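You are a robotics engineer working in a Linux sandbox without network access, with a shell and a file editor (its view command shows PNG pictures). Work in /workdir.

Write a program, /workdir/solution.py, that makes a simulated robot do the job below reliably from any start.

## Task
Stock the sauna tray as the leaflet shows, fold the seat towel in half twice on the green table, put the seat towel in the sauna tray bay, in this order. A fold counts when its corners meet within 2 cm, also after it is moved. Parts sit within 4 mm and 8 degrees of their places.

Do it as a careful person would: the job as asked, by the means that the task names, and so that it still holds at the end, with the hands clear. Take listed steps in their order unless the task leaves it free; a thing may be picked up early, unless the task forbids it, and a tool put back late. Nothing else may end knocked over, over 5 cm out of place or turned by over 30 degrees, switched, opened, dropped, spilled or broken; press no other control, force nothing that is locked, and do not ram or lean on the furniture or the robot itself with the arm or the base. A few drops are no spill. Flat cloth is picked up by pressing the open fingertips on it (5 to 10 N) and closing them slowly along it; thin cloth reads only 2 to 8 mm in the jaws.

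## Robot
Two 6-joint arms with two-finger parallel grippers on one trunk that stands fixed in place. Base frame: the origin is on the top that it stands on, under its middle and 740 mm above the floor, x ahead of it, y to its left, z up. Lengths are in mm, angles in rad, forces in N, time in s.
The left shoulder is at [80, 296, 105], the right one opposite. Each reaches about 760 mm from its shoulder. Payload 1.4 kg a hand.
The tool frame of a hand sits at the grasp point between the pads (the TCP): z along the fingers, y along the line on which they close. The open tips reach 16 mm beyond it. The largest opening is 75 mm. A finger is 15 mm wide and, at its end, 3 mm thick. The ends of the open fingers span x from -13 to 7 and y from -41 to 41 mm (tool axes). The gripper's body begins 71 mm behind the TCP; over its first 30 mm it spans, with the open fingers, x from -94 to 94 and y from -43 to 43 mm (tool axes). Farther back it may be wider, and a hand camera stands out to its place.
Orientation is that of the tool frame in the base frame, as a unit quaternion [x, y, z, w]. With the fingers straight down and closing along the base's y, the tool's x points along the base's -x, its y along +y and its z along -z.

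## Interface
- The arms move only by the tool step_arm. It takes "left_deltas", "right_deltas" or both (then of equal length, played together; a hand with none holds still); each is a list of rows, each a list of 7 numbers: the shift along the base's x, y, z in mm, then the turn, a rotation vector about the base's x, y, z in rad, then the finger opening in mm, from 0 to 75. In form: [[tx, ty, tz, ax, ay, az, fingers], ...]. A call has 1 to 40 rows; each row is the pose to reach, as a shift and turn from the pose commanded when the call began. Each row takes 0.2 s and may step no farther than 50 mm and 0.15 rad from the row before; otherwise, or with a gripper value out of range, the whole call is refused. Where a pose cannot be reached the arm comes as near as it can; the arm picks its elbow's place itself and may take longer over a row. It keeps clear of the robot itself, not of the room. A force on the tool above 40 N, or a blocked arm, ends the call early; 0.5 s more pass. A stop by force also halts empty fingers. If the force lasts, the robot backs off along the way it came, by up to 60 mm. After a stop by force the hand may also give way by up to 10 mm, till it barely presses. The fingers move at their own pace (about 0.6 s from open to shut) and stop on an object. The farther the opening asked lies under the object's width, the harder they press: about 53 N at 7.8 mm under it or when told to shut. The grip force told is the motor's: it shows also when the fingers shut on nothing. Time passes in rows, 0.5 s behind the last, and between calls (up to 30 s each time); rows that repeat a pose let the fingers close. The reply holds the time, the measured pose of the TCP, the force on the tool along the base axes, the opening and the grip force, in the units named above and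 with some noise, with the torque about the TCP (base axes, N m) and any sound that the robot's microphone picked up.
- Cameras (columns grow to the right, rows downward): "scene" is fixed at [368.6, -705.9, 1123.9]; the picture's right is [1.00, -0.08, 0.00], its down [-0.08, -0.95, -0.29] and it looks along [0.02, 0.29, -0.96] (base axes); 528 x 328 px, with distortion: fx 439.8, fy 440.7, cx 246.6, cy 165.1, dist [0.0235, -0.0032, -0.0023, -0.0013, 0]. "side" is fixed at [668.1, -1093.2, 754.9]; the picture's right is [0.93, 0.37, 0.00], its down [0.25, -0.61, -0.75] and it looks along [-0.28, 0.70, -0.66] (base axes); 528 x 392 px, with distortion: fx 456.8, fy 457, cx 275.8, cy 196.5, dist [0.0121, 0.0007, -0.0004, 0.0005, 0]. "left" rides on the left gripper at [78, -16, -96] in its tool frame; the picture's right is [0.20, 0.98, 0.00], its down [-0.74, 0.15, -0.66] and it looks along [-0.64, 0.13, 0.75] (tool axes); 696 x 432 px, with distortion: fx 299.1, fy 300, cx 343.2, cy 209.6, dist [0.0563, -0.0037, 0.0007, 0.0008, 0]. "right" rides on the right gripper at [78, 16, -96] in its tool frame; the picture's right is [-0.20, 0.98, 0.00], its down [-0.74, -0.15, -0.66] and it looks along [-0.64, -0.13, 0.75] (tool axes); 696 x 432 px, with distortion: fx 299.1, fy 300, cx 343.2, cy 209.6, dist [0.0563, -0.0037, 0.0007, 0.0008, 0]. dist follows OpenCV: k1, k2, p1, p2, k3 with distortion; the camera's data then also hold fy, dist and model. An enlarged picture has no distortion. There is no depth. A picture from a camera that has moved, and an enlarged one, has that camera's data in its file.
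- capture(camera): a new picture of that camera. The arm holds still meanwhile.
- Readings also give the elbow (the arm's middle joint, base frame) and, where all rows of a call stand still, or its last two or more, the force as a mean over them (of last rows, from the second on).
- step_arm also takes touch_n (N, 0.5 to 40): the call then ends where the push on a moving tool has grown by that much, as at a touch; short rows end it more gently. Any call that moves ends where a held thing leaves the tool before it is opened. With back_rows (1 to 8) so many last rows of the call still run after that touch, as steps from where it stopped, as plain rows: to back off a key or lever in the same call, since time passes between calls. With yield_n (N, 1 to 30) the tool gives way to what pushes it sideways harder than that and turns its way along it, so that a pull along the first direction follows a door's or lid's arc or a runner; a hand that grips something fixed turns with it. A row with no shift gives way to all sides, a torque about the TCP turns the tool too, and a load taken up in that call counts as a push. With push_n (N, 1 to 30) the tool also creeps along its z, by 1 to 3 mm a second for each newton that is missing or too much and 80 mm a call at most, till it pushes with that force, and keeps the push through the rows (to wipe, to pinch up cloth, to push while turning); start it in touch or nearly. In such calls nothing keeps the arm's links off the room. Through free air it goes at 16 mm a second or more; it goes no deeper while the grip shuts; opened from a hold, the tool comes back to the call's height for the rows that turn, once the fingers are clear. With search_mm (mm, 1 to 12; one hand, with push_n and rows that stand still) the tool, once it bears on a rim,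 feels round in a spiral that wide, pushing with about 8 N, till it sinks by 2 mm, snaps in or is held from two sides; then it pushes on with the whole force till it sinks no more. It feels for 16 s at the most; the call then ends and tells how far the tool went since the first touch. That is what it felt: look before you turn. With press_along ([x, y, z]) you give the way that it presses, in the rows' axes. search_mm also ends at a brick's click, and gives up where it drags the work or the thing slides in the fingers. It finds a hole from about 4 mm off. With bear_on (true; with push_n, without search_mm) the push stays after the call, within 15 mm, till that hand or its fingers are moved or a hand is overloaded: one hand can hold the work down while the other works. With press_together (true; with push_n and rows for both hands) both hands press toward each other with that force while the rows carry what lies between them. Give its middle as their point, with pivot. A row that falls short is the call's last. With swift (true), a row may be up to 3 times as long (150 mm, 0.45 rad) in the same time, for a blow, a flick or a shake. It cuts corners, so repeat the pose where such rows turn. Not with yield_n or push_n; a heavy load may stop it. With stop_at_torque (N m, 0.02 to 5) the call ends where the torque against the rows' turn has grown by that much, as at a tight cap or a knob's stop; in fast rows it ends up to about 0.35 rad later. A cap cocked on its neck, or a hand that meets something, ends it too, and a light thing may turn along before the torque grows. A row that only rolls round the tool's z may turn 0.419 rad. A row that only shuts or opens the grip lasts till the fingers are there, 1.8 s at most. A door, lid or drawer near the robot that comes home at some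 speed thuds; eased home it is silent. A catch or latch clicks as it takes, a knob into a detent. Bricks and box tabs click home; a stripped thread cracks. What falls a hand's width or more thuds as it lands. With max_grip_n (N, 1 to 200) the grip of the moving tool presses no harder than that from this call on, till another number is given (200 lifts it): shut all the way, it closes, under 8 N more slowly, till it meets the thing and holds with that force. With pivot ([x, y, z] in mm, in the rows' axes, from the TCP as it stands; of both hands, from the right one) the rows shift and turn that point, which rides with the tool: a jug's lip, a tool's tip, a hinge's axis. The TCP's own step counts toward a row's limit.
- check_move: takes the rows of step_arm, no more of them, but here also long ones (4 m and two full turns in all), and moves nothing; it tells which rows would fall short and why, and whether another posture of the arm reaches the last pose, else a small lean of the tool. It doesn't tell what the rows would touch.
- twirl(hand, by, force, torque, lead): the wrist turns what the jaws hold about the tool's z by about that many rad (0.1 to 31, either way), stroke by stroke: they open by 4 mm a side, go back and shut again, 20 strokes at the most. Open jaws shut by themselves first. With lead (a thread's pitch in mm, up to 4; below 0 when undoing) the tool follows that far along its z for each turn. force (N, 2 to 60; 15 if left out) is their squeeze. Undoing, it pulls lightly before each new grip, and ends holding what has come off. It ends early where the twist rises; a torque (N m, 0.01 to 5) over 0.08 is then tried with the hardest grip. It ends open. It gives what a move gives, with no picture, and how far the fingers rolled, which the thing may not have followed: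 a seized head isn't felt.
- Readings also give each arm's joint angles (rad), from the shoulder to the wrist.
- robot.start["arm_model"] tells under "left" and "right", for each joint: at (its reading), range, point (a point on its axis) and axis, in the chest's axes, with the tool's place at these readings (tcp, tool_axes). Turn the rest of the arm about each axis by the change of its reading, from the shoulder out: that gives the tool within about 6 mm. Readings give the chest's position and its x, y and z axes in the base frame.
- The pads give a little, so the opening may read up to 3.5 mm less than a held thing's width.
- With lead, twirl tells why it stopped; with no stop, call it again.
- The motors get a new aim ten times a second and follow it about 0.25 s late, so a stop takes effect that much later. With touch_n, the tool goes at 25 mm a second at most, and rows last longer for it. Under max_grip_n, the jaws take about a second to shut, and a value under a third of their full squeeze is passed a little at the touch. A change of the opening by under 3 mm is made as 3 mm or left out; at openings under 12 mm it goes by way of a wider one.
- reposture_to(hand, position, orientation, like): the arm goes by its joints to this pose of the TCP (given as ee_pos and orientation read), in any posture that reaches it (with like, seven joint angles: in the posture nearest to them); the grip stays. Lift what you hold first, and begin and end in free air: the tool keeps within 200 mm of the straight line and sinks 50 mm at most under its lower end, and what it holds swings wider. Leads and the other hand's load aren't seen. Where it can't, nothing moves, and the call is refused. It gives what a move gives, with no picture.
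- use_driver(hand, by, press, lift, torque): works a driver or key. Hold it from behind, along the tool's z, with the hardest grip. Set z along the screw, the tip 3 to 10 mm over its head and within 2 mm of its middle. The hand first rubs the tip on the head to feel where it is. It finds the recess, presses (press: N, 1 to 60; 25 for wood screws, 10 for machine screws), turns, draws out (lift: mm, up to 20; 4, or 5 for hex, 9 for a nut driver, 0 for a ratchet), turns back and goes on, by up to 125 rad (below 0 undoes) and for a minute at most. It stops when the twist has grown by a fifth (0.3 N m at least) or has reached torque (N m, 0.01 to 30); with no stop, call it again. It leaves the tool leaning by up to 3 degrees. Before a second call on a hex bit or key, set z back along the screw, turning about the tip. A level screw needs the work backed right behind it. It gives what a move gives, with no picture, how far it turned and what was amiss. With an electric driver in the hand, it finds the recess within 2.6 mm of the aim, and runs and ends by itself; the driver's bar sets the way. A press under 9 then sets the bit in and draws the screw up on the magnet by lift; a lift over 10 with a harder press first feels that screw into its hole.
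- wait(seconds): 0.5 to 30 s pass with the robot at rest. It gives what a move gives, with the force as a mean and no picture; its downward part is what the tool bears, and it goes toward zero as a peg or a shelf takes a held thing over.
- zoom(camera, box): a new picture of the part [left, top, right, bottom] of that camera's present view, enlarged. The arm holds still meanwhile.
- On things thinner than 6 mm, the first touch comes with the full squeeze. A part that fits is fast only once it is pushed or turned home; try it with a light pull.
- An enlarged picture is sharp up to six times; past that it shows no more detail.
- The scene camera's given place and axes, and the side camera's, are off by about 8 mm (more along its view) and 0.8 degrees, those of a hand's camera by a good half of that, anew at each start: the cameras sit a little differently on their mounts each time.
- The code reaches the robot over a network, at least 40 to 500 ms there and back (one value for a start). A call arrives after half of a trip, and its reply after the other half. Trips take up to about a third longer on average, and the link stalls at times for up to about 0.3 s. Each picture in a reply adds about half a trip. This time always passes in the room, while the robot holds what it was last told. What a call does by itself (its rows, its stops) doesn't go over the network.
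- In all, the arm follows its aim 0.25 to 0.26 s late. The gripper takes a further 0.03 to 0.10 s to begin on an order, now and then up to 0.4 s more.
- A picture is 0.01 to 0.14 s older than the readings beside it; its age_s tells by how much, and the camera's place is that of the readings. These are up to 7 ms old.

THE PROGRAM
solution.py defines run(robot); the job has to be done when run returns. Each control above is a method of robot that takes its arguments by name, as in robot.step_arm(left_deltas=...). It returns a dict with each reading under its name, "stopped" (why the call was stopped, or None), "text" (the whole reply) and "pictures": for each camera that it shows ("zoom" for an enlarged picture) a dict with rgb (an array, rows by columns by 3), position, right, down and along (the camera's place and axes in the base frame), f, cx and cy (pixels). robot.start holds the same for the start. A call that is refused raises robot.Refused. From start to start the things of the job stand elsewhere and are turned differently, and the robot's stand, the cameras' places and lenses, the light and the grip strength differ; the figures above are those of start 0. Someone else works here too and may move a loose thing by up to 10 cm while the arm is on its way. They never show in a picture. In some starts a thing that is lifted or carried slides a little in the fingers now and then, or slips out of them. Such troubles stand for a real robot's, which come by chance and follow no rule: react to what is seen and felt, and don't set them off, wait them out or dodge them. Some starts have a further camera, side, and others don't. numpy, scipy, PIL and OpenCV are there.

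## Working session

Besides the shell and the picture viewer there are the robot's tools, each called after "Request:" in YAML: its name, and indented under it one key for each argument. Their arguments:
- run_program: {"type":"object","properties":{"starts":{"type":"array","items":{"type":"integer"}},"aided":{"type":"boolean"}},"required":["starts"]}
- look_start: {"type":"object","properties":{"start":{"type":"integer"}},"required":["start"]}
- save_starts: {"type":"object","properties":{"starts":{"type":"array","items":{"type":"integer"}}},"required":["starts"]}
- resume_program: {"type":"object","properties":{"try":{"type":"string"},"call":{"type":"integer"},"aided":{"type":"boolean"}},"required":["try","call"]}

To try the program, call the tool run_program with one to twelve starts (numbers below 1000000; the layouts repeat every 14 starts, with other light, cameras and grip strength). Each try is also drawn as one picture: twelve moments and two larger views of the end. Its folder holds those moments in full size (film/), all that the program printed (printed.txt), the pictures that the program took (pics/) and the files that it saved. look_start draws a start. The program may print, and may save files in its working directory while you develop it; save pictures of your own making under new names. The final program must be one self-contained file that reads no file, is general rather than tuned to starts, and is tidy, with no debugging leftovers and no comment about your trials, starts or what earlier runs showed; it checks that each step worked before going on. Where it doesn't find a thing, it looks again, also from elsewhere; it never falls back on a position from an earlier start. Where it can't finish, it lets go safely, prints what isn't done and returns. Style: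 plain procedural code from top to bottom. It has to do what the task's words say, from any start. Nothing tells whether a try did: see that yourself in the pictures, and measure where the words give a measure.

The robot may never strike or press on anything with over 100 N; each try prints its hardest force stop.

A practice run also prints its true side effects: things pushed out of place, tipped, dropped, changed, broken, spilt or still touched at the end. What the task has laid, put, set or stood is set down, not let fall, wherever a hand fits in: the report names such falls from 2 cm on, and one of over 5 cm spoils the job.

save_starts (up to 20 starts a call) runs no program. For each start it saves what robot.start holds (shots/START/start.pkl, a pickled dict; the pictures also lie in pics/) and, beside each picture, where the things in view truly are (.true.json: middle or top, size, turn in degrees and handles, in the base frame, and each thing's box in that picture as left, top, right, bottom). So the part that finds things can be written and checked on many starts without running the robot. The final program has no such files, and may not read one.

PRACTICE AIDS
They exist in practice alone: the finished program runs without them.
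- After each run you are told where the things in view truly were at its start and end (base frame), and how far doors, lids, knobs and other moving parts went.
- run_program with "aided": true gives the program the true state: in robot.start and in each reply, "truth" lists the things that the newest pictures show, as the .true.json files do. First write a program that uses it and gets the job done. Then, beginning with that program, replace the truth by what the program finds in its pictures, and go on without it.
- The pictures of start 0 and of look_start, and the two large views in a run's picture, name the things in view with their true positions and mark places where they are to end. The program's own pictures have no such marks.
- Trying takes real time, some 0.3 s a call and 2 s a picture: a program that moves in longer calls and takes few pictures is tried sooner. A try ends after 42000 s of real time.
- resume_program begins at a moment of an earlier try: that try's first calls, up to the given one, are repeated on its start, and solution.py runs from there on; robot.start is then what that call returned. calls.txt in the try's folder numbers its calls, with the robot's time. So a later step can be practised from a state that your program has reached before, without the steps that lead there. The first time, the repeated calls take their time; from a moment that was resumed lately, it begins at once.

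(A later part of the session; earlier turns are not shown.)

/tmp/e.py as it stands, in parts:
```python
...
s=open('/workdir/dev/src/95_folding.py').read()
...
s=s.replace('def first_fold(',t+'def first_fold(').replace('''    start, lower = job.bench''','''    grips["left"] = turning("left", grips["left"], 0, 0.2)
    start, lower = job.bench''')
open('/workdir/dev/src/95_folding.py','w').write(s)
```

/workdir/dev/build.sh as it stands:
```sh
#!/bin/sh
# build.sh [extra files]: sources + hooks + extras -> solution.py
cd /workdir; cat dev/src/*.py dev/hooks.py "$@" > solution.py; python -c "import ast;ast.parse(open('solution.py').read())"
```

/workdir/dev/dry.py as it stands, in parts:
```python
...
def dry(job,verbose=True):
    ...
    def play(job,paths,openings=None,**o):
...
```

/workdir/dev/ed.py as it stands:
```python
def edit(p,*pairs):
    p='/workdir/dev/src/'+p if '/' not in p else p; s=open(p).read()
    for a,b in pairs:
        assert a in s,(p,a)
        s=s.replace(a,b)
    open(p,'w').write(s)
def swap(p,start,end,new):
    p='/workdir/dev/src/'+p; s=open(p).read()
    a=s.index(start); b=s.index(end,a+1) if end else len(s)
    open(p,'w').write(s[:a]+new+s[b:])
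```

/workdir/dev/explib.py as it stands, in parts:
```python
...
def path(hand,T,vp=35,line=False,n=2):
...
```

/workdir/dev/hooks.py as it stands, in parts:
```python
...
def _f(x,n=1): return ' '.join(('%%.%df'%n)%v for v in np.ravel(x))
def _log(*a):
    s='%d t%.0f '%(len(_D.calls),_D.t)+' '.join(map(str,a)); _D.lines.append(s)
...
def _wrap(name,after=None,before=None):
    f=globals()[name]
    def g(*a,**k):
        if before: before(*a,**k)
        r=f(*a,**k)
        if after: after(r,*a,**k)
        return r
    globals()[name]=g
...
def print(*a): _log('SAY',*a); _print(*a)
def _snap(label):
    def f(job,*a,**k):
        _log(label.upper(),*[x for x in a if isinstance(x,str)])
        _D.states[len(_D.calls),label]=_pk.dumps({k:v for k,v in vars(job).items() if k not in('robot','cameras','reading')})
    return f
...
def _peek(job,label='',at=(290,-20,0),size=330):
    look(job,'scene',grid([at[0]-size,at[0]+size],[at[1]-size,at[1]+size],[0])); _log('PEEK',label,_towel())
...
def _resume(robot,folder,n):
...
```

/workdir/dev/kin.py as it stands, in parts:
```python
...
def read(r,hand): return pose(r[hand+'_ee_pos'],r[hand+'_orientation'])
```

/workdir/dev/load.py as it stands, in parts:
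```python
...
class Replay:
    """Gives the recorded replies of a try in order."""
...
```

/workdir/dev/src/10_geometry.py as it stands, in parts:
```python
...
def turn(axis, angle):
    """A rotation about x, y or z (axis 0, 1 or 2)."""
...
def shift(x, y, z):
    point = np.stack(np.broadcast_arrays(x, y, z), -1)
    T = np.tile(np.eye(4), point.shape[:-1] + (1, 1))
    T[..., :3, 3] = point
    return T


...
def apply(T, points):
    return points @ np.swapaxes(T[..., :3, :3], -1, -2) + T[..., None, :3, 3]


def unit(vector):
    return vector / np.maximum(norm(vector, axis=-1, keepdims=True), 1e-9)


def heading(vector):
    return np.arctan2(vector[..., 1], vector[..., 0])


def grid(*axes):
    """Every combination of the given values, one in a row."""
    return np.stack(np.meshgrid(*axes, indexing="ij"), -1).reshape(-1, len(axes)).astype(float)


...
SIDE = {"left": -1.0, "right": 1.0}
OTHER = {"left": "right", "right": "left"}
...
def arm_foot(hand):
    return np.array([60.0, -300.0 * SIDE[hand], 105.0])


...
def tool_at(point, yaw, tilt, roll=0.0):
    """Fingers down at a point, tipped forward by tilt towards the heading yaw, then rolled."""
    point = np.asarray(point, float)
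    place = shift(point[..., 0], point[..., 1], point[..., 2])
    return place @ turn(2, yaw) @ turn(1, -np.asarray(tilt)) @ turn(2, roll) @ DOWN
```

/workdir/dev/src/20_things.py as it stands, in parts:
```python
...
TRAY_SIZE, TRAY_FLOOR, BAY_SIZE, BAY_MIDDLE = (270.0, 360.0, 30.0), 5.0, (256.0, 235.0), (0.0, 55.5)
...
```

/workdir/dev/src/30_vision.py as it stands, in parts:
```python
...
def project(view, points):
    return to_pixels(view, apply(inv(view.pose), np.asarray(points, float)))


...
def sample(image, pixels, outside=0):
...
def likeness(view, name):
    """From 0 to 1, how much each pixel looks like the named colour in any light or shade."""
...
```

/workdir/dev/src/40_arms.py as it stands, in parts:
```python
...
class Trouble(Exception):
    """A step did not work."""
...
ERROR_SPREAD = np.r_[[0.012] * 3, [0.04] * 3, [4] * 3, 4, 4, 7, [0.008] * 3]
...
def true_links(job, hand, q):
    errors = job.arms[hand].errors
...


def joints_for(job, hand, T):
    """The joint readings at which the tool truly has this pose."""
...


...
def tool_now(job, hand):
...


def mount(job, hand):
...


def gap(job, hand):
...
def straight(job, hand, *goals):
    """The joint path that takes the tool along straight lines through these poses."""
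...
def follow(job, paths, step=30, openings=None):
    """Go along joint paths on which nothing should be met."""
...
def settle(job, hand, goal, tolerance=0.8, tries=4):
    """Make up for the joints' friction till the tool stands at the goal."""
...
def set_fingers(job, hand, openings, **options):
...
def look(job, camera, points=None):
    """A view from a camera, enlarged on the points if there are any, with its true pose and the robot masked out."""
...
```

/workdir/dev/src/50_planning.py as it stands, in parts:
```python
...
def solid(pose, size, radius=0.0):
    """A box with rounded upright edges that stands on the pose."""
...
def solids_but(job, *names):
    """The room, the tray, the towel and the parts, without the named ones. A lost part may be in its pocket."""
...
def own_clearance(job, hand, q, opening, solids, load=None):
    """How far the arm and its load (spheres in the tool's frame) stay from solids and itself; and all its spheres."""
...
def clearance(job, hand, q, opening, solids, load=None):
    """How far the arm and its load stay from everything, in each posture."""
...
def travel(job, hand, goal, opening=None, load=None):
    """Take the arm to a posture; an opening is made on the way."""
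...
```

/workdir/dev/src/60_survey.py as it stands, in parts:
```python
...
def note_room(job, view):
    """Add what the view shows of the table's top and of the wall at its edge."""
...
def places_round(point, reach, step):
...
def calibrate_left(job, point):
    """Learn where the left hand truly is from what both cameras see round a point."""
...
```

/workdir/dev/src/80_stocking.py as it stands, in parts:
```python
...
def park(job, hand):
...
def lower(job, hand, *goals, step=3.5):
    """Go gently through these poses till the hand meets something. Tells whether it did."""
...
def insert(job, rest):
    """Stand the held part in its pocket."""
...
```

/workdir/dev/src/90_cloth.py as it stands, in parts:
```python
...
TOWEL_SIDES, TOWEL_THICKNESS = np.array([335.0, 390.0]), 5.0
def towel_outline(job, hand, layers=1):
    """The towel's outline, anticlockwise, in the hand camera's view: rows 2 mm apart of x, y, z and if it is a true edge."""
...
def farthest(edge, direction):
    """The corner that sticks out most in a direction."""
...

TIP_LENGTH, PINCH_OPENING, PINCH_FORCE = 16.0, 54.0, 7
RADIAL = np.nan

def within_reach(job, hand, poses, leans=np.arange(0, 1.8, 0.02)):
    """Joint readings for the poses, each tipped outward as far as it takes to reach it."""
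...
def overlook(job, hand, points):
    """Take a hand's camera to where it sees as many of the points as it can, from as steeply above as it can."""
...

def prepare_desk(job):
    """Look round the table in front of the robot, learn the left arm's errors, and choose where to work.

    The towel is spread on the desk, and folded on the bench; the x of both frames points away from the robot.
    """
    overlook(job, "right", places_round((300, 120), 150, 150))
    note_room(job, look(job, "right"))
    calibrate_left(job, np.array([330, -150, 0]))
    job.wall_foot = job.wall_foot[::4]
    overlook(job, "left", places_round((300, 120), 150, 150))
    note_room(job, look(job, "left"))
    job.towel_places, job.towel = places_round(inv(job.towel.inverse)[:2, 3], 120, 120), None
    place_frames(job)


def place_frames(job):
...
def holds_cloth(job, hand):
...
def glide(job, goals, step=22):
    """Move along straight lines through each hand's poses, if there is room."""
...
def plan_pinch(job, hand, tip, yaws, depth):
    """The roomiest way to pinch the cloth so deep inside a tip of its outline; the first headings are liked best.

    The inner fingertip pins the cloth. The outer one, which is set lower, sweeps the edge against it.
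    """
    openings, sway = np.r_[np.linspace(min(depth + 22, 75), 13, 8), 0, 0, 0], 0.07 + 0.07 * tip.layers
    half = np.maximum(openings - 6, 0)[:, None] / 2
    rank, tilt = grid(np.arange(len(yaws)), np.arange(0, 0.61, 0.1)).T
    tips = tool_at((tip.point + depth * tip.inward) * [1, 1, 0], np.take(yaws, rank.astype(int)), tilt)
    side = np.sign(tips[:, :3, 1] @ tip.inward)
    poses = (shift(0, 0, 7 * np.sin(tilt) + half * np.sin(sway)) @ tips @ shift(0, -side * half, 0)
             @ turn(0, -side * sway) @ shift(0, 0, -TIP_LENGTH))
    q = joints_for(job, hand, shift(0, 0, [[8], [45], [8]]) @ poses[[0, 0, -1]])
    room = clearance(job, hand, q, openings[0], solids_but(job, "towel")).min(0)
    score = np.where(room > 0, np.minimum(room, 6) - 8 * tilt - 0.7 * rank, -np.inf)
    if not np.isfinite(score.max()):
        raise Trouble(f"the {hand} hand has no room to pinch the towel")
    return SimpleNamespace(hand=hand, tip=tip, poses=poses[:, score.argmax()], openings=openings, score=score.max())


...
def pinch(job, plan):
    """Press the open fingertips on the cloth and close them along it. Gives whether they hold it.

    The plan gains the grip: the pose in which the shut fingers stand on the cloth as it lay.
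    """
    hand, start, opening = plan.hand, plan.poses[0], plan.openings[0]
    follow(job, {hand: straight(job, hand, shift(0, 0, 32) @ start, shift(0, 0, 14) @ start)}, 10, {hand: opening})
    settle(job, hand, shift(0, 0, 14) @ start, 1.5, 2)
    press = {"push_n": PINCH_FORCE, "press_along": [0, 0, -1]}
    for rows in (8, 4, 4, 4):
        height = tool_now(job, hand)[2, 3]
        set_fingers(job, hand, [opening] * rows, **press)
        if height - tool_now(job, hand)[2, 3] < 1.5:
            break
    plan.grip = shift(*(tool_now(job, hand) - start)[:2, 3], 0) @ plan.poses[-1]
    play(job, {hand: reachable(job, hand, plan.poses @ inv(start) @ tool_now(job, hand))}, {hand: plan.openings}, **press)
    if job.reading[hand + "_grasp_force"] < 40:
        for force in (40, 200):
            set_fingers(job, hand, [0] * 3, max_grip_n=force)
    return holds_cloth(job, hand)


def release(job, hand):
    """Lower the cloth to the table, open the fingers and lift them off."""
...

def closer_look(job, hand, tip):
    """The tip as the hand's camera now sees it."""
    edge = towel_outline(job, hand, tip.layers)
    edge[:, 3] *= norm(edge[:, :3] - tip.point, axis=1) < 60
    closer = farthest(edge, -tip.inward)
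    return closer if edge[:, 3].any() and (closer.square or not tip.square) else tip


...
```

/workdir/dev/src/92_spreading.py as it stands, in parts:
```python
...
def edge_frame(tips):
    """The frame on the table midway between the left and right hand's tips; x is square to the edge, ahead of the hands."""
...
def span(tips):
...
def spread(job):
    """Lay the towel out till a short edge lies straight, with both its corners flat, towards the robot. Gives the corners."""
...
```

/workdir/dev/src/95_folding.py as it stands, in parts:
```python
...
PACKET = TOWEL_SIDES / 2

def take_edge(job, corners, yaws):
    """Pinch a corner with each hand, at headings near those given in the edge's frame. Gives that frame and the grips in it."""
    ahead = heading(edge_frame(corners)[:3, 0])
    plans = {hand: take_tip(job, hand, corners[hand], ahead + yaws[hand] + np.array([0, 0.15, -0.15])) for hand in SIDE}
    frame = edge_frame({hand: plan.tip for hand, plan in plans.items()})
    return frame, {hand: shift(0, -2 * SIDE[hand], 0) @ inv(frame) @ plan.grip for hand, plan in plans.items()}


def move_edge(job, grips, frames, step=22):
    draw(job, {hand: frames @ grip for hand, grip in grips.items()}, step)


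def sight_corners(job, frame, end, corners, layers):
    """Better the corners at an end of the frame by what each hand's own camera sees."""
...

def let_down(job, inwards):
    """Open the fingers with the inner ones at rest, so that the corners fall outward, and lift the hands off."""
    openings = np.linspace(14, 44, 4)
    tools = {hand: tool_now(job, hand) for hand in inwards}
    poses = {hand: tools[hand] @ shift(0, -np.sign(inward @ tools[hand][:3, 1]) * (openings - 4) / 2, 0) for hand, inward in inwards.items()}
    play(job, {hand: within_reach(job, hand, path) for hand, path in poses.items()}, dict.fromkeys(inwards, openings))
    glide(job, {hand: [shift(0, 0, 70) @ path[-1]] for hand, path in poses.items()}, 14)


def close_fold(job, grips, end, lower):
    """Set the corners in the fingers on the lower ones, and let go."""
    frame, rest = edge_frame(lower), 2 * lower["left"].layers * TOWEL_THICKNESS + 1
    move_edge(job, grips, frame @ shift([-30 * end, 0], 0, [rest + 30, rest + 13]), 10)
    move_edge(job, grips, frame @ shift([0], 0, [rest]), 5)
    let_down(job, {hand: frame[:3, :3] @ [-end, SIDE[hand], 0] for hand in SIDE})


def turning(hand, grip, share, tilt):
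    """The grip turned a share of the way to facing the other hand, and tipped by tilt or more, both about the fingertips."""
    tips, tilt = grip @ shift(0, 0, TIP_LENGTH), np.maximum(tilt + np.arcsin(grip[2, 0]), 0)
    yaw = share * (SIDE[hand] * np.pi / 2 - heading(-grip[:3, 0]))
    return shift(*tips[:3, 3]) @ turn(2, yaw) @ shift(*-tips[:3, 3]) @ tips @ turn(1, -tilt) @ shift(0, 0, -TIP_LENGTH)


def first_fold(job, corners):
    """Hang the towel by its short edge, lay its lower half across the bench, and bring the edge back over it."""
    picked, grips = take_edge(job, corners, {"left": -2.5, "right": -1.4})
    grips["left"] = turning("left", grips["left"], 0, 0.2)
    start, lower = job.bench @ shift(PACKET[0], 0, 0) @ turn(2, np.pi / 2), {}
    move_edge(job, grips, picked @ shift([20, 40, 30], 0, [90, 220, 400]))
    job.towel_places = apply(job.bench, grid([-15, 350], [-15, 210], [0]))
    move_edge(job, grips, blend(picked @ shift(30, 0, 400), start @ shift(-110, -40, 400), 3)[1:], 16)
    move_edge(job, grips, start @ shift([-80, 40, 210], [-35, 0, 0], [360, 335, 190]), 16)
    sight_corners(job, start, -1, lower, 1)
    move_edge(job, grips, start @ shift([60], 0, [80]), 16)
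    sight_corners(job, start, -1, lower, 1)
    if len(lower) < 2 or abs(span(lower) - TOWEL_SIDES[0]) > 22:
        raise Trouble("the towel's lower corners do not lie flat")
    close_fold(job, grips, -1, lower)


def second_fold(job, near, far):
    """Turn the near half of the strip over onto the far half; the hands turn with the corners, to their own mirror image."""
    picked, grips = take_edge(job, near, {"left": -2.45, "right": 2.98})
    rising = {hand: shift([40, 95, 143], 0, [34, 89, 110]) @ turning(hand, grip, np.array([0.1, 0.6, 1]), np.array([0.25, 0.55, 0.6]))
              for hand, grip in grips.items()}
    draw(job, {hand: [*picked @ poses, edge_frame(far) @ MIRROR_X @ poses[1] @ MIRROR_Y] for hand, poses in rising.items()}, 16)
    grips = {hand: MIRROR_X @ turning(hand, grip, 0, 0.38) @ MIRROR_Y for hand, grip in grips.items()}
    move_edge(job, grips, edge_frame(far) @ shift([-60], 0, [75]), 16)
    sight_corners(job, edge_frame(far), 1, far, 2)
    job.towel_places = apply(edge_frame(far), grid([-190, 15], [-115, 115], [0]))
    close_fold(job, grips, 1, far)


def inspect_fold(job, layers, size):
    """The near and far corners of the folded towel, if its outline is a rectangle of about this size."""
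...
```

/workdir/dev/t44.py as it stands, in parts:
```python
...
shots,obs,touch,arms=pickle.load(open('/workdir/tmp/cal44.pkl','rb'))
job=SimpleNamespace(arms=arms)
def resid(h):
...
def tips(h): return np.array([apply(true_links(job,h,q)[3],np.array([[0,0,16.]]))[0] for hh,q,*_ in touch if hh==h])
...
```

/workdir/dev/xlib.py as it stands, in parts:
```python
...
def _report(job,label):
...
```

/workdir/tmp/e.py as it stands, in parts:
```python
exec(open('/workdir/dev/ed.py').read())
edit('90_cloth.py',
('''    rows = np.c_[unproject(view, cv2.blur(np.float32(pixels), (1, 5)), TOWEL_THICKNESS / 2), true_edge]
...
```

```bash
cd /workdir && cat > dev/t45.py <<'EOF'
exec(open('/workdir/dev/t44.py').read().split("if __name__")[0])
def fit(shots,touches=(),rs=0.15,spread=ERROR_SPREAD,w=1,scales=(0.05,0.015,0.004)):
    pairs = []
    for i, j in zip(*np.triu_indices(len(shots), 1)):
        (rays, looks), (other_rays, other_looks) = shots[i][2], shots[j][2]
        unlike = 2 - 2 * looks @ other_looks.T
        best, (first, second) = unlike.argmin(1), np.sort(unlike, 1)[:, :2].T
        sure = (first < 0.6 * second) & (unlike.argmin(0)[best] == np.arange(len(best)))
        pairs.append(np.c_[np.tile([i, j], (len(best), 1)), rays, other_rays[best]][sure])
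    pairs, right = np.vstack(pairs), R0
    which, rays = pairs[:, :2].astype(int), pairs[:, 2:].reshape(-1, 2, 3, 1)
    def cams(x):
        job.arms["left"].errors, job.arms["right"].errors = x[:15] * spread, right + rs * x[15:] * spread
        return np.array([true_links(job, hand, q)[3] @ mount(job, hand) for hand, q, _ in shots])[which]
    def misses(x):
        cameras=cams(x)
        turned = (cameras[..., :3, :3] @ rays)[..., 0]
        normals = np.cross(unit(np.diff(cameras[..., :3, 3], axis=1)), turned)
        return (normals[:, 0] * turned[:, 1]).sum(1) / np.sqrt((normals ** 2).sum((1, 2)) + 1e-3)
    def misfit(x, scale):
        off = misses(x) / scale
        t=[apply(true_links(job,'left',q)[3],np.array([[0,0,16.]]))[0,2]/0.3 for q in touches]
        return np.r_[w*np.sign(off) * np.sqrt(np.log1p(off ** 2) / 2), x, t]
    x = np.zeros(30)
    for scale in scales: x = least_squares(misfit, x, args=(scale,), max_nfev=15).x
    m=misses(x); ok=abs(m)<0.006
    print('n',len(m),ok.sum(),'rms %.4f'%np.sqrt((m[ok]**2).mean()),'err',np.r_[np.degrees(job.arms['left'].errors[:6]),job.arms['left'].errors[6:12],np.degrees(job.arms['left'].errors[12:])].round(1))
    print('  dR',np.round((x[15:]*rs),1))
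    print('  resid',' | '.join('%.0f %.0f'%tuple(r[:2]) for r in resid('left')),'tip',tips('left')[:,2].round(1))
    cameras=cams(x); t=(cameras[..., :3, :3] @ rays)[..., 0]; c=cameras[...,:3,3]
    n=np.cross(t[:,0],t[:,1]); s=(np.cross(c[:,1]-c[:,0],t[:,1])*n).sum(1)/(n*n).sum(1); P=c[:,0]+t[:,0]*s[:,None]
    return which,ok,P,m
R0=arms['right'].errors.copy()
if __name__=='__main__':
    which,ok,P,m=fit(shots)
    M=np.zeros((12,12),int); np.add.at(M,tuple(which[ok].T),1); print(M)
    g=ok&(norm(P,axis=1)<3000); print(np.histogram(P[g,2],[-2000,-600,-50,-10,10,30,60,120,300,2000])); print(np.percentile(P[g],[5,25,50,75,95],axis=0))
    T=[q for h,q,*_ in touch if h=='left']
    fit(shots,T); fit(shots,rs=0.001); fit(shots,T,rs=0.001); fit(shots,T,rs=0.001,w=0.5); fit(shots,T,rs=0.5); fit(shots,rs=0.001,scales=(0.05,0.015,0.004,0.0015))
EOF
python dev/t45.py
```

```text
n 1640 1212 rms 0.0022 err [ 1.3  1.   0.3  4.2  1.4  1.1  2.6 -5.9 -0.2 -3.5 -3.5  5.1  0.1 -0.2 -0.2]
  dR [ 0.1  0.1  0.1 -0.   0.  -0.1 -0.   0.   0.  -0.  -0.  -0.1  0.1 -0.  -0. ]
  resid -3 -5 | -6 -5 | -1 -7 | -6 -5 | -1 -6 | -0 -7 | -5 -17 | -0 -13 tip [4.9]
[[  0  18   3   0   0  11  19  11   6  12   3   1]
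 [  0   0  20   4   1  36  76  48  33  28   6   3]
 [  0   0   0  14   3   7  51  48  49   6   1   2]
 [  0   0   0   0   4   0   4   8  10   0   0   0]
 [  0   0   0   0   0   1   1   1   1   0   0   1]
 [  0   0   0   0   0   0  52  60  23  63  23   8]
 [  0   0   0   0   0   0   0  99  71  32   4   0]
 [  0   0   0   0   0   0   0   0 106  35   4   0]
 [  0   0   0   0   0   0   0   0   0   4   0   0]
 [  0   0   0   0   0   0   0   0   0   0  50   6]
 [  0   0   0   0   0   0   0   0   0   0   0  21]
 [  0   0   0   0   0   0   0   0   0   0   0   0]]
(array([  0,   9,  30, 144, 271, 371, 256, 119,   2]), array([-2000,  -600,   -50,   -10,    10,    30,    60,   120,   300,  2000]))
[[ 241.63 -498.45   -5.59]
 [ 300.13 -268.2    21.03]
 [ 572.11 -186.66   38.03]
 [ 650.96  -80.06   68.1 ]
 [ 803.42   -6.51  212.74]]
n 1640 1207 rms 0.0023 err [ 1.3  0.7  0.2  4.3  1.5  1.   3.3 -6.3 -5.4 -3.4 -3.1  4.7  0.1 -0.2 -0.2]
  dR [ 0.1  0.1  0.   0.   0.  -0.1 -0.   0.  -0.2 -0.1 -0.1  0.1  0.1 -0.  -0. ]
  resid -1 -4 | -2 -4 | 1 -5 | -3 -3 | 1 -4 | 1 -5 | -3 -10 | 1 -8 tip [0.2]
n 1640 1210 rms 0.0023 err [ 1.4  1.   0.2  4.2  1.4  1.1  3.9 -5.8 -0.4 -3.5 -3.6  5.1  0.1 -0.2 -0.2]
  dR [ 0.  0.  0.  0.  0. -0. -0.  0.  0. -0.  0. -0.  0. -0. -0.]
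  resid -2 -5 | -5 -5 | -0 -7 | -5 -4 | -0 -6 | 0 -7 | -5 -16 | -0 -12 tip [4.8]
n 1640 1204 rms 0.0023 err [ 1.5  0.5  0.1  4.4  1.6  1.   4.2 -6.3 -5.7 -3.4 -3.   4.6  0.1 -0.3 -0.2]
  dR [ 0.  0.  0.  0.  0. -0. -0.  0. -0. -0. -0.  0.  0. -0. -0.]
  resid 0 -4 | -1 -4 | 1 -5 | -2 -2 | 1 -4 | 2 -5 | -3 -9 | 1 -8 tip [0.2]
n 1640 1201 rms 0.0024 err [ 1.3  0.6  0.1  4.3  1.6  0.8  2.6 -5.8 -5.8 -3.5 -3.1  4.8  0.1 -0.2 -0.2]
  dR [ 0.  0.  0.  0. -0. -0. -0.  0. -0. -0. -0.  0.  0. -0. -0.]
  resid -0 -4 | -2 -4 | 1 -5 | -2 -3 | 1 -5 | 1 -6 | -3 -9 | 1 -9 tip [0.1]
n 1640 1215 rms 0.0022 err [ 1.   1.   0.3  4.2  1.4  1.1  0.  -3.8 -5.  -3.3 -3.3  4.8  0.1 -0.3 -0.2]
  dR [ 0.4  0.7  0.3 -0.1 -0.  -0.1 -0.   0.2 -0.7 -0.1 -0.1  0.1  0.3 -0.1 -0.1]
  resid -3 -1 | -5 -2 | -2 -2 | -5 -1 | -1 -1 | -1 -3 | -4 -9 | 0 -5 tip [0.1]
n 1640 1210 rms 0.0023 err [ 1.5  1.   0.3  4.1  1.4  1.1  4.4 -6.  -0.1 -3.5 -3.8  5.1  0.  -0.2 -0.2]
  dR [ 0.  0.  0.  0.  0. -0. -0.  0.  0. -0.  0.  0. -0. -0. -0.]
  resid -2 -5 | -5 -5 | 0 -7 | -5 -4 | -0 -5 | 0 -6 | -5 -17 | -0 -12 tip [5.]
```

```bash
cd /workdir && cat dev/ed.py dev/dry.py dev/t36.py && sed -n 1,75p dev/src/80_stocking.py
```

```text
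def edit(p,*pairs):
    p='/workdir/dev/src/'+p if '/' not in p else p; s=open(p).read()
    for a,b in pairs:
        assert a in s,(p,a)
        s=s.replace(a,b)
    open(p,'w').write(s)
def swap(p,start,end,new):
    p='/workdir/dev/src/'+p; s=open(p).read()
    a=s.index(start); b=s.index(end,a+1) if end else len(s)
    open(p,'w').write(s[:a]+new+s[b:])
# kinematic stand-in for the robot: no pictures, arms go where told
exec(open('/workdir/dev/load.py').read())
def dry(job,verbose=True):
    G=globals()
    def play(job,paths,openings=None,**o):
        job.reading=dict(job.reading); b={h:np.vstack(body_now(job,h))[None,::2] for h in SIDE}; rs=[]
        for h,p in paths.items():
            op=np.broadcast_to((openings or {}).get(h,job.arms[h].opening),len(p))[-1]; job.arms[h].opening=op
            r,w=own_clearance(job,h,p,max(op,4),solids_but(job,'towel')); b[h]=w[:,::2]
            q=p[-1]
            if 'push_n' in o and len(set(np.round(p[:,0],6)))==1: q=joints_for(job,h,shift(0,0,min(0,24-true_links(job,h,q)[3][2,3]))@true_links(job,h,q)[3])
            job.reading[h+'_joint angles']=np.insert(q,2,0); job.reading[h+'_finger_gap']=op or job.dry_gap; job.reading[h+'_grasp_force']=55
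            T=tool_now(job,h); rs.append('%s %s lean %.0f room %.0f'%(h[0],T[:3,3].round(),np.degrees(np.arccos(-T[2,2])),r.min()))
        if verbose: print(len(p),' | '.join(rs),'pair %.0f'%apart(b['left'],b['right']).min())
    G['play']=play; job.dry_gap=4.3
def rect(T,sx,sy,layers):
    c=apply(T,np.array([[0,-sy/2,0],[sx,-sy/2,0],[sx,sy/2,0],[0,sy/2,0.]])); 
    P=np.vstack([np.linspace(a,b,int(norm(b-a)/2),endpoint=False) for a,b in zip(c,np.roll(c,-1,0))]); P[:,2]=5*layers
    return np.c_[P,np.ones(len(P))]
exec(open('/workdir/dev/dry.py').read())
import copy
base=Replay('035_start2').job(370)
def glide(job, goals, step=22):
    paths, bodies = {}, {hand: np.vstack(body_now(job, hand))[None, ::2] for hand in SIDE}; out=[]
    for hand, poses in goals.items():
        corners = [tool_now(job, hand), *poses]
        paths[hand] = within_reach(job, hand, np.vstack([blend(a, b, 8) for a, b in zip(corners, corners[1:])]))
        room, body = own_clearance(job, hand, paths[hand], 10, solids_but(job, "towel")); bodies[hand]=body[:,::2]
        T=true_links(job,hand,np.nan_to_num(paths[hand]))[3][8::9]
        out.append(hand[0]+str(room.reshape(-1,9).min(1).round().astype(int))+' lean'+str(np.degrees(np.arccos(-T[:,2,2])).astype(int))+str(T[-1,:3,3].round())+'h%.0f'%np.degrees(heading(-T[-1,:3,0])))
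    print('  ',*out,'pair',apart(bodies['left'],bodies['right']).reshape(-1,9).min(1).round().astype(int))
    follow(job,paths,step)
def towel_outline(job,hand,layers=1):
    held=all(holds_cloth(job,h) for h in SIDE)
    if layers==4: return rect(job.bench@shift(165,97,0),170,195,4)
    if layers==2: return rect(job.bench@shift(0,97,0),335,195,2)
    return rect(job.bench@shift(167,0,0)@turn(2,np.pi/2),190,335,1) if held else rect(job.desk@shift(30,0,0),230,335,1)
V=len(sys.argv)>1
job=copy.copy(base); job.arms=copy.deepcopy(base.arms); dry(job,V); job.towel=None
t=time.time(); place_frames(job); print(time.time()-t,job.leaflet[:2,3],[(T[:2,3],heading(T[:3,0])) for T in (job.desk,job.bench)])
job.towel_places=places_round((250,-100),120,120)
_pp=plan_pinch
def plan_pinch(*a):
    p=_pp(*a); T=p.poses[0]; print("plan",p.hand,T[:3,3].round(),"h%.0f tilt %.2f score %.1f"%(np.degrees(heading(-T[:3,0])),-np.arcsin(T[2,0]),p.score)); return p
job.dry_gap=2.3
c=spread(job); first_fold(job,c); print('second'); job.dry_gap=4.3
n,f,s=inspect_fold(job,2,0); print(s)
second_fold(job,n,f)


# ---------------------------------------------------------------- stocking the tray

GRIP_FORCE = 55
POCKET_DEPTH = TRAY_SIZE[2] - TRAY_FLOOR


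def share_in_sight(view, thing, pose):
    return in_sight(view, project(view, apply(pose, thing.skin[:, :3]))).mean()


def sight(job, view, name):
    """A loose part's pose in a view, or None if it is not where it was. In deep shade its outline has to do."""
    part, pose = PARTS[name], job.poses[name]
    view = hide_parts(job, view, pose)
    doubt = resting_doubt(part, pose, 4, 0.1) + doubt_about(pose, view.pose, 1, 0.003)
    outlined, _, share = fit_edges(view, part, pose, pose, doubt, 7)
    by_outline = SimpleNamespace(pose=outlined, share=share, colour=colour_scores(view, part, outlined[None])[0])
    found = max(by_outline, locate(view, part, pose, doubt), key=merit)
    return found.pose if found.share > 0.62 or (merit(found) > 0.7 and found.colour > 0.15) else None


def park(job, hand):
    if abs(joints_now(job, hand) - PARKED[hand]).max() > 0.05:
        travel(job, hand, PARKED[hand])


def face(job, hand, point, near, far):
    """Take a hand's camera to a nearby view of the point, as much from above as can be."""
    outward = (point - arm_foot(hand)) * [1, 1, 0]
    postures = viewpoints(job, hand, point + unit(outward) * max(220 - norm(outward), 0), near, far)
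    slant = true_links(job, hand, postures)[3][:, 2, 2]
    effort = abs(postures - joints_now(job, hand)).sum(1) + abs(postures[:, 4:] - [np.pi / 2, 0]).sum(1) + 3 * slant
    effort += job.rng.uniform(0, 0.6, len(effort))
    travel(job, hand, postures[effort.argmin()])


def forget(job, name):
    job.hints.append(middle_of(PARTS[name], job.poses.pop(name)))


def check_parts(job, camera):
    """Forget the places of loose parts that should be in the camera's view and are not."""
    view = look(job, camera)
    for name, pose in list(job.poses.items()):
        close = norm(pose[:3, 3] - view.pose[:3, 3]) < 1.8 * view.pose[2, 3]
        if name not in job.stocked and close and share_in_sight(hide_parts(job, view, pose), PARTS[name], pose) > 0.7:
            found = sight(job, view if camera in SIDE else look(job, camera, around(PARTS[name], pose, 30)), name)
            if found is None:
                forget(job, name)
            elif camera in SIDE:
                job.poses[name] = found


def search(job, name):
    """Check tray and parts with the scene camera, and look for what is missing, also from the hand."""
    park(job, "right")
    tray = find_tray(job)
    if norm(around(TRAY, tray, 0) - around(TRAY, job.tray, 0), axis=1).max() > 12:
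        move_tray(job, tray)
    check_parts(job, "scene")
    if len(job.poses) < len(PARTS):
        find_parts(job, "scene")
    tour = ((0, 280), (-0.4, 500), (-0.7, 300), (0.7, 300), (0.2, 480), (1.6, 300), (-0.9, 450), (0.9, 480))
    points = 2 * job.hints[-4:] + [arm_foot("right") * [1, 1, 0] + reach * turn(2, bearing)[:3, 0] for bearing, reach in tour]
    job.hints = []
    for point in points:
        if len(job.poses) < len(PARTS):
            face(job, "right", point, 260, 360)
            find_parts(job, "right")
    if name not in job.poses:
        check_pocket(job, name)
    if name not in job.poses:
        raise Trouble(f"the {name} is not to be seen")
```

```bash
cd /workdir && cat > tmp/e1.py <<'EOF'
import sys; sys.path.insert(0,'/workdir/dev')
from ed import *
edit('90_cloth.py',
('''TIP_LENGTH, PINCH_OPENING, PINCH_FORCE = 16.0, 54.0, 7
''','''TIP_LENGTH, PINCH_OPENING = 16.0, 54.0
PRESS = {"push_n": 7, "press_along": [0, 0, -1]}
'''),
('''def prepare_desk(job):
    """Look round the table in front of the robot, learn the left arm's errors, and choose where to work.

    The towel is spread on the desk, and folded on the bench; the x of both frames points away from the robot.
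    """
    overlook(job, "right", places_round((300, 120), 150, 150))
    note_room(job, look(job, "right"))
    calibrate_left(job, np.array([330, -150, 0]))
    job.wall_foot = job.wall_foot[::4]
    overlook(job, "left", places_round((300, 120), 150, 150))
    note_room(job, look(job, "left"))
''','''def press_down(job, hand, pose, opening):
    """Bring the open fingers down to about this pose, till they press on what lies there."""
    follow(job, {hand: straight(job, hand, shift(0, 0, 32) @ pose, shift(0, 0, 14) @ pose)}, 10, {hand: opening})
    settle(job, hand, shift(0, 0, 14) @ pose, 1.5, 2)
    for rows in (8, 4, 4, 4):
        height = tool_now(job, hand)[2, 3]
        set_fingers(job, hand, [opening] * rows, **PRESS)
        if height - tool_now(job, hand)[2, 3] < 1.5:
            break


def feel_table(job, hand, places):
    """Touch the table at one of the places that the hand's camera shows to be bare, and correct the arm's height by that."""
    overlook(job, hand, places)
    view = look(job, hand)
    note_room(job, view)
    bare = sample(cv2.blur(np.float32(likeness(view, "table") > 0.6) * (1 - view.hidden), (41, 41)), project(view, places)[:, None])[:, 0]
    poses = tool_at(places + [0, 0, TIP_LENGTH], heading(places - arm_foot(hand)), 0)
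    above = joints_for(job, hand, shift(0, 0, 45) @ poses)
    best = (300 * bare + np.minimum(clearance(job, hand, above, 14, solids_but(job)), 40) - 0.1 * norm(places - places.mean(0), axis=1)).argmax()
    travel(job, hand, above[best])
    press_down(job, hand, poses[best], 14)
    job.arms[hand].errors[8] -= np.clip(tool_now(job, hand)[2, 3] - TIP_LENGTH, -9, 9)
    follow(job, {hand: straight(job, hand, shift(0, 0, 70) @ poses[best])})


def prepare_desk(job):
    """Look round the table in front of the robot, learn the left arm's errors, and choose where to work.

    The towel is spread on the desk, and folded on the bench; the x of both frames points away from the robot.
    """
    places = places_round((300, 70), 150, 30)
    overlook(job, "right", places)
    note_room(job, look(job, "right"))
    calibrate_left(job, np.array([330, -150, 0]))
    job.wall_foot = job.wall_foot[::4]
    feel_table(job, "left", places)
'''),
('''    hand, start, opening = plan.hand, plan.poses[0], plan.openings[0]
    follow(job, {hand: straight(job, hand, shift(0, 0, 32) @ start, shift(0, 0, 14) @ start)}, 10, {hand: opening})
    settle(job, hand, shift(0, 0, 14) @ start, 1.5, 2)
    press = {"push_n": PINCH_FORCE, "press_along": [0, 0, -1]}
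    for rows in (8, 4, 4, 4):
        height = tool_now(job, hand)[2, 3]
        set_fingers(job, hand, [opening] * rows, **press)
        if height - tool_now(job, hand)[2, 3] < 1.5:
            break
''','''    hand, start = plan.hand, plan.poses[0]
    press_down(job, hand, start, plan.openings[0])
'''),
('{hand: plan.openings}, **press)','{hand: plan.openings}, **PRESS)'))
swap('90_cloth.py','def closer_look',None,'''def closer_look(job, hand, tip, yaws):
    """Take a hand to where it could pinch a tip of the towel. Gives the tip as its camera sees it from there."""
    if not holds_cloth(job, OTHER[hand]):
        park(job, OTHER[hand])
    travel(job, hand, joints_for(job, hand, shift(0, 0, 45) @ plan_pinch(job, hand, tip, yaws, 33).poses[0]), 75)
    edge = towel_outline(job, hand, tip.layers)
    edge[:, 3] *= norm(edge[:, :3] - tip.point, axis=1) < 60
    closer = farthest(edge, -tip.inward)
    return closer if edge[:, 3].any() and (closer.square or not tip.square) else tip


def take_tip(job, hand, tip, yaws):
    """Pinch the towel by a tip of its outline, with all its layers. Gives the plan that worked."""
    for depth in np.array([28, 35, 43]) + 3 * tip.layers:
        tip = closer_look(job, hand, tip, yaws)
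        plan = plan_pinch(job, hand, tip, yaws, depth)
        if pinch(job, plan) and gap(job, hand) > 2 * tip.layers - 1:
            return plan
        release(job, hand)
    raise Trouble("the fingers missed the towel")
''')
swap('95_folding.py','def take_edge','def move_edge','''def headings_near(frame, yaw):
    return heading(frame[:3, 0]) + yaw + np.array([0, 0.15, -0.15])


def take_edge(job, corners, yaws):
    """Pinch a corner with each hand in turn, at headings that are given in the edge's frame, and better the corners by the closer looks.

    Gives the edge's frame and the grips in it.
    """
    plans = {hand: take_tip(job, hand, corners[hand], headings_near(edge_frame(corners), yaw)) for hand, yaw in yaws.items()}
    corners.update({hand: plan.tip for hand, plan in plans.items()})
    frame = edge_frame(corners)
    return frame, widened({hand: inv(frame) @ plan.grip for hand, plan in plans.items()}, 4)


def widened(grips, more):
    return {hand: shift(0, -SIDE[hand] * more / 2, 0) @ grip for hand, grip in grips.items()}


''')
swap('95_folding.py','def let_down','def turning','''def let_down(job, inwards):
    """Open the fingers outward, clear of the lower layers, so that the corners fall flat; then lift the hands off."""
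    openings, poses = np.linspace(14, 44, 4), {}
    for hand, inward in inwards.items():
        tool = tool_now(job, hand)
        way = -np.sign(inward @ tool[:3, 1]) * tool[:3, 1]
        poses[hand] = shift(*np.outer(way * [1, 1, -1] + [0, 0, 0.15], (openings - 4) / 2)) @ tool
    play(job, {hand: within_reach(job, hand, path) for hand, path in poses.items()}, dict.fromkeys(inwards, openings))
    glide(job, {hand: [shift(0, 0, 70) @ path[-1]] for hand, path in poses.items()}, 14)


def close_fold(job, grips, end, upper, lower):
    """Set the upper corners, which are in the fingers, on the lower ones, and let go."""
    frame, rest = edge_frame(lower), 2 * lower["left"].layers * TOWEL_THICKNESS + 1
    grips = widened(grips, np.clip(span(lower) - span(upper), -16, 6))
    move_edge(job, grips, frame @ shift([-30 * end, 0], 0, [rest + 30, rest + 13]), 10)
    move_edge(job, grips, frame @ shift([0], 0, [rest]), 5)
    let_down(job, {hand: frame[:3, :3] @ [-end, SIDE[hand], 0] for hand in SIDE})


''')
edit('95_folding.py',('close_fold(job, grips, -1, lower)','close_fold(job, grips, -1, corners, lower)'),
('''    picked, grips = take_edge(job, near, {"left": -2.45, "right": 2.98})
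''','''    yaws = {"right": 2.98, "left": -2.45}
    far = {hand: closer_look(job, hand, far[hand], headings_near(edge_frame(far), np.pi - yaws[hand])) for hand in SIDE}
    picked, grips = take_edge(job, near, yaws)
'''),
('''    sight_corners(job, edge_frame(far), 1, far, 2)
''',''),('close_fold(job, grips, 1, far)','close_fold(job, grips, 1, near, far)'))
EOF
python tmp/e1.py; python dev/t36.py
```

```text
0.19892215728759766 [ 687.64 -341.22] [(array([ 160., -120.]), np.float64(0.2)), (array([127., -85.]), np.float64(-0.44000000000000006))]
plan left [164.  50.  19.] h-132 tilt 0.00 score 6.0
plan left [163.  50.  19.] h-132 tilt 0.00 score 6.0
plan right [ 216. -260.   19.] h-69 tilt 0.00 score 6.0
plan right [ 216. -262.   19.] h-69 tilt 0.00 score 6.0
   l[24 34 32] lean[13 15 49][211.  45. 416.]h-144 r[51 33 33] lean[ 8 20 57][ 268. -249.  416.]h-71 pair [124 146 149]
   l[34 34 24] lean[51 60 71][ 141. -188.  416.]h-79 r[32 32 33] lean[54 55 55][ 410. -318.  416.]h-24 pair [167 141  71]
   l[24 31 32] lean[59 41 13][241. 119. 206.]h-80 r[34 32 37] lean[48 45 37][510. -12. 206.]h-20 pair [ 71  89 120]
   l[76] lean[13][177. -17.  96.]h-80 r[57] lean[8][ 446. -147.   96.]h-15 pair [111]
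   l[59 32] lean[13 13][151. -71.  40.]h-80 r[57 60] lean[8 8][ 420. -201.   40.]h-15 pair [99 78]
   l[30] lean[13][151. -71.  27.]h-80 r[67] lean[8][ 420. -201.   27.]h-15 pair [78]
   l[11] lean[13][132. -75. 102.]h-80 r[64] lean[8][ 415. -220.  103.]h-15 pair [81]
second
[[335. 335.]
 [195. 195.]]
plan left [501. -41.  22.] h-56 tilt 0.50 score 1.3
plan right [ 411. -224.   21.] h-16 tilt 0.00 score 6.0
plan right [142. -97.  21.] h146 tilt 0.00 score 6.0
plan right [143. -97.  21.] h146 tilt 0.00 score 6.0
plan left [216.  87.  21.] h-166 tilt 0.10 score 5.2
plan left [216.  87.  21.] h-166 tilt 0.10 score 5.2
   r[21 85 65 64] lean[18 33 36 33][ 326. -164.  102.]h25 l[70 70 79 80] lean[18 33 36 33][400. -13. 103.]h-89 pair [58 69 92 91]
   r[79] lean[24][ 357. -174.   90.]h-21 l[80] lean[24][428. -29.  90.]h-61 pair [95]
   r[146 114] lean[24 24][ 411. -199.   49.]h-21 l[58 37] lean[24 27][482. -55.  49.]h-62 pair [97 97]
   r[105] lean[24][ 411. -199.   36.]h-21 l[35] lean[27][482. -55.  36.]h-62 pair [99]
   l[33] lean[34][500. -47. 113.]h-64 r[103] lean[24][ 406. -218.  113.]h-21 pair [133]
```

```bash
cd /workdir && sed -i 's/np.arange(0, 0.61, 0.1)).T/np.arange(0, 0.81, 0.1)).T/' dev/src/90_cloth.py && cat > dev/t46.py <<'EOF'
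exec(open('/workdir/dev/dry.py').read())
job=Replay('046_start2').job(473)
print(job.tray[:3,3],BAY_MIDDLE,BAY_SIZE)
for dx in (0,15):
  place=job.tray@shift(BAY_MIDDLE[0]-97.5,BAY_MIDDLE[1]-84,TRAY_FLOOR)@turn(2,np.pi/4)@shift(dx,0,0)
  print(place[:3,3])
  for sway in (0.3,0,-0.2):
    print('sway',sway)
    for yaw in (0,0.2,0.4,0.6,0.78):
        out=[]
        for tilt in (0,0.15,0.3,0.45,0.6):
            tips=place@tool_at([40,0,18],-np.pi/2+yaw,tilt); side=np.sign(tips[:3,1]@place[:3,0])
            T=tips@turn(0,-side*sway)@shift(0,0,-16); way=-side*T[:3,1]
            P=np.array([T,shift(*(way*[1,1,-1]+[0,0,.15])*20)@T,shift(0,0,70)@shift(*(way*[1,1,-1]+[0,0,.15])*20)@T])
            q=within_reach(job,'right',P)
            out.append('%3.0f %3.0f %3.0f'%tuple(own_clearance(job,'right',q[i],o,solids_but(job))[0] for i,o in enumerate((8,44,44))))
        print(' yaw',yaw,' | '.join(out))
EOF
python dev/t46.py
```

```text
[ 502.65 -501.59    0.  ] (0.0, 55.5) (256.0, 235.0)
[ 413.74 -452.47    5.  ]
sway 0.3
 yaw 0 -13 -12  39 |  -2  -8  41 |  11  -1  42 |  25   5  42 |  29  11  42
 yaw 0.2  -7  -9  37 |  -1  -7  38 |   9  -3  39 |  21   2  38 |  30   7  38
 yaw 0.4   1 -14  33 |   6  -4  37 |  13  -1  37 |  21   2  37 |  28   4  37
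 yaw 0.6  -3 -14  23 |  10  -7  33 |  18  -6  34 |  18  -3  35 |  17  -4  35
 yaw 0.78   4 -15  15 |   8  -9  27 |  17  -4  32 |  14  -6  33 |  10  -9  33
sway 0
 yaw 0   2  -2  36 |  13   5  44 |  25  13  44 |  37  18  45 |  33  16  46
 yaw 0.2  10  -6  38 |  19   4  40 |  29  11  40 |  38  18  41 |  35  20  41
 yaw 0.4  10  -6  36 |  25   4  37 |  34  12  37 |  41  17  38 |  35  18  38
 yaw 0.6  18  -1  31 |  26   6  36 |  40   9  36 |  42  15  36 |  36  16  36
 yaw 0.78  31   8  32 |  34  10  34 |  42  13  34 |  42  12  34 |  38  10  34
sway -0.2
 yaw 0  11  -4  35 |  23   8  41 |  35  20  41 |  44  18  35 |  24  16  35
 yaw 0.2  17  -4  36 |  31   8  34 |  40  20  41 |  43  23  44 |  31  20  45
 yaw 0.4  23   2  37 |  35  12  38 |  46  19  40 |  43  20  41 |  38  21  41
 yaw 0.6  36  13  37 |  43  17  37 |  47  17  38 |  43  18  38 |  37  18  38
 yaw 0.78  32  17  35 |  50  17  36 |  47  17  36 |  43  17  36 |  38  17  35
[ 428.74 -452.52    5.  ]
sway 0.3
 yaw 0  -3  -3  46 |   5   3  49 |  16   8  51 |  29  15  52 |  36  21  51
 yaw 0.2   2 -14  40 |  10  -4  43 |  18   6  46 |  27  11  48 |  37  16  48
 yaw 0.4   1 -14  28 |  14  -7  39 |  22   2  41 |  30   9  43 |  36  13  44
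 yaw 0.6   1 -12  16 |   8  -5  29 |  21   0  40 |  27   4  40 |  26   7  41
 yaw 0.78  14  -5  16 |  15  -4  26 |  20  -0  36 |  21   2  39 |  18   1  39
sway 0
 yaw 0  12  -6  33 |  22   6  53 |  34  20  54 |  45  27  55 |  30  24  56
 yaw 0.2  11  -6  33 |  26   5  49 |  38  16  50 |  47  27  50 |  38  29  51
 yaw 0.4  15  -2  33 |  26   8  45 |  40  17  47 |  50  24  48 |  45  28  48
 yaw 0.6  28   8  31 |  32  14  41 |  42  19  43 |  51  21  43 |  45  26  44
 yaw 0.78  42  18  36 |  42  19  41 |  47  20  41 |  51  22  41 |  47  21  41
sway -0.2
 yaw 0  19  -2  45 |  32  12  37 |  34  26  36 |  44  29  42 |  24  24  41
 yaw 0.2  20   3  45 |  34  15  42 |  50  26  35 |  44  33  38 |  27  28  55
 yaw 0.4  30  11  34 |  40  20  36 |  53  29  35 |  50  31  50 |  37  31  51
 yaw 0.6  45  25  43 |  51  28  44 |  57  28  45 |  52  28  46 |  46  29  47
 yaw 0.78  32  28  41 |  61  28  41 |  57  28  43 |  52  28  43 |  47  28  44
```

```bash
cd /workdir && cat >> dev/src/95_folding.py <<'EOF'


def carry(job, corner):
    """Lift the folded towel by the corner where its layers end, and draw it down into the bay from the bay's far corner."""
    plan = take_tip(job, "right", corner, heading(corner.inward) - np.pi / 2 + np.array([0, 0.15, -0.15, 0.3]))
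    picked = shift(*plan.tip.point[:2], 0) @ turn(2, heading(plan.tip.inward))
    grip = inv(picked) @ plan.grip
    place = job.tray @ shift(*BAY_MIDDLE - PACKET[::-1] / 2, TRAY_FLOOR) @ turn(2, np.pi / 4)
    move_edge(job, {"right": grip}, picked @ shift([15, 70, 90], 0, [60, 190, 290]), 16)
    grip = tool_at(grip[:3, 3] * [1, 1, 0], heading(-grip[:3, 0]), 0.4) @ shift(0, 0, -TIP_LENGTH)
    move_edge(job, {"right": grip}, place @ shift([-20, 120, 225], [120, 50, 0], [285, 280, 250]), 16)
    move_edge(job, {"right": grip}, place @ shift([225, 190, 70], 0, [225, 205, 95]), 12)
    move_edge(job, {"right": grip}, place @ shift([0], 0, [4 * TOWEL_THICKNESS]), 8)
    let_down(job, {"right": place[:3, 0]})
EOF
cat > dev/x3.py <<'EOF'
def _main(robot):
    job=_resume(robot,'035_start2',370); job.towel=None
    place_frames(job); job.towel_places=grid([180,480],[-260,100],[0])
    job.towel=solid(shift(330,-100,0),(300,380,30),20)
    feel_table(job,'left',places_round((300,70),150,30)); _log('LEFT',_f(job.arms['left'].errors[6:9]),_f(tool_now(job,'left')[:3,3])); job.towel=None
    corners=spread(job)
    first_fold(job,corners)
    near,far,sides=inspect_fold(job,2,0); _log('SIDES',_f(sides)); _report(job,'fold1')
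    _snap('fold1done')(job)
    second_fold(job,near,far)
    near,far,sides=inspect_fold(job,4,0); _log('SIDES',_f(sides)); _report(job,'fold2')
    _peek(job,at=(390,-100,0),size=130)
    _snap('fold2done')(job)
    carry(job,far['right'])
    park(job,'right')
    _peek(job,at=(540,-460,0),size=180); _report(job,'bay')
    _snap('end')(job)
_wrap('move_edge',lambda r,job,g,*a,**k:_peek(job,at=(300,-100,0) if len(g)>1 else (500,-350,50),size=230) if len(g)==1 else 0)
EOF
cat > dev/t47.py <<'EOF'
src=open('/workdir/dev/t36.py').read().split("c=spread(job)")[0]
exec(src)
job.dry_gap=8
n,f,s=inspect_fold(job,4,0); carry(job,f['right'])
EOF
python dev/t47.py; sh dev/build.sh dev/xlib.py dev/x3.py
```

```text
0.08435392379760742 [ 687.64 -341.22] [(array([ 160., -120.]), np.float64(0.2)), (array([127., -85.]), np.float64(-0.44000000000000006))]
plan right [ 429. -225.   23.] h20 tilt 0.00 score 3.8
plan right [ 428. -222.   25.] h20 tilt 0.00 score 2.6
   r[54 34 39] lean[20 26 41][ 388. -111.  305.]h18 pair [405 368 348]
   r[36 36 40] lean[38 47 61][ 673. -447.  270.]h-115 pair [336 429 448]
   r[33 36 38] lean[57 49 24][ 518. -446.  115.]h-92 pair [459 461 461]
   r[32] lean[22][ 448. -446.   40.]h-90 pair [464]
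   r[27] lean[22][ 428. -446.  113.]h-90 pair [461]
```

Request:
resume_program:
  try: "045_start2"
  call: 413
  aided: true

```text
start 2: the program ran to its end; ended at 1074 s after 150 calls; force stops 0; side effects: none; picture: runs/047_start2/film.png
truly, at the start (base frame, mm): tar shampoo bottle middle [453.0, -198.0, 57.0], turned -25.0 degrees; lotion bottle middle [154.0, -330.0, 52.0], turned 131.0 degrees; birch scent bottle middle [250.0, -316.0, 49.0], turned -47.0 degrees; sauna honey bottle middle [179.0, -428.0, 40.0], turned -138.0 degrees; tar soap bar middle [300.0, -375.0, 35.0], turned 103.0 degrees; sauna sand timer middle [482.0, -267.0, 9.0], turned -44.0 degrees; nail brush middle [354.0, -253.0, 43.0], turned -136.0 degrees; pumice stone middle [242.0, -461.0, 38.0], turned 78.0 degrees; seat towel middle [217.0, -139.0, 21.0], its own corners [[182.0, -137.0, 3.0], [99.0, -172.0, 3.0], [236.0, -263.0, 3.0], [270.0, 8.0, 3.0]], 29% lying open; green table top [375.0, -191.0, 0.0], turned -45.0 degrees; sauna tray bay top [541.0, -463.0, 5.0], turned -45.0 degrees; sauna tray middle [502.0, -502.0, 15.0], turned -45.0 degrees
truly, at the end (base frame, mm): tar shampoo bottle middle [466.0, -675.0, 63.0], turned -69.0 degrees; lotion bottle middle [330.0, -537.0, 58.0], turned 11.0 degrees; birch scent bottle middle [420.0, -629.0, 55.0], turned 147.0 degrees; sauna honey bottle middle [378.0, -584.0, 46.0], turned 117.0 degrees; tar soap bar middle [504.0, -628.0, 41.0], turned 135.0 degrees; sauna sand timer middle [458.0, -583.0, 71.0], turned -45.0 degrees; nail brush middle [418.0, -540.0, 49.0], turned -45.0 degrees; pumice stone middle [372.0, -497.0, 44.0], turned 134.0 degrees; seat towel middle [556.0,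 -471.0, 20.0], its own corners [[422.0, -443.0, 22.0], [561.0, -336.0, 24.0], [417.0, -459.0, 10.0], [427.0, -435.0, 9.0]], 31% lying open; green table top [375.0, -191.0, 0.0], turned -45.0 degrees; sauna tray bay top [541.0, -463.0, 5.0], turned -45.0 degrees
434 t881 STACK fold1 -173 -13 3 | 164 3 3 | 163 16 9 | -154 -6 17 max 337
490 t1007 STACK fold2 7 -1 3 | 9 8 9 | -13 -9 9 | -2 3 22 max 28
520 t1074 STACK bay -20 -28 9 | -19 -54 10 | -21 -37 22 | 59 119 24 max 189
520 t1074 END cpu 6 8
```

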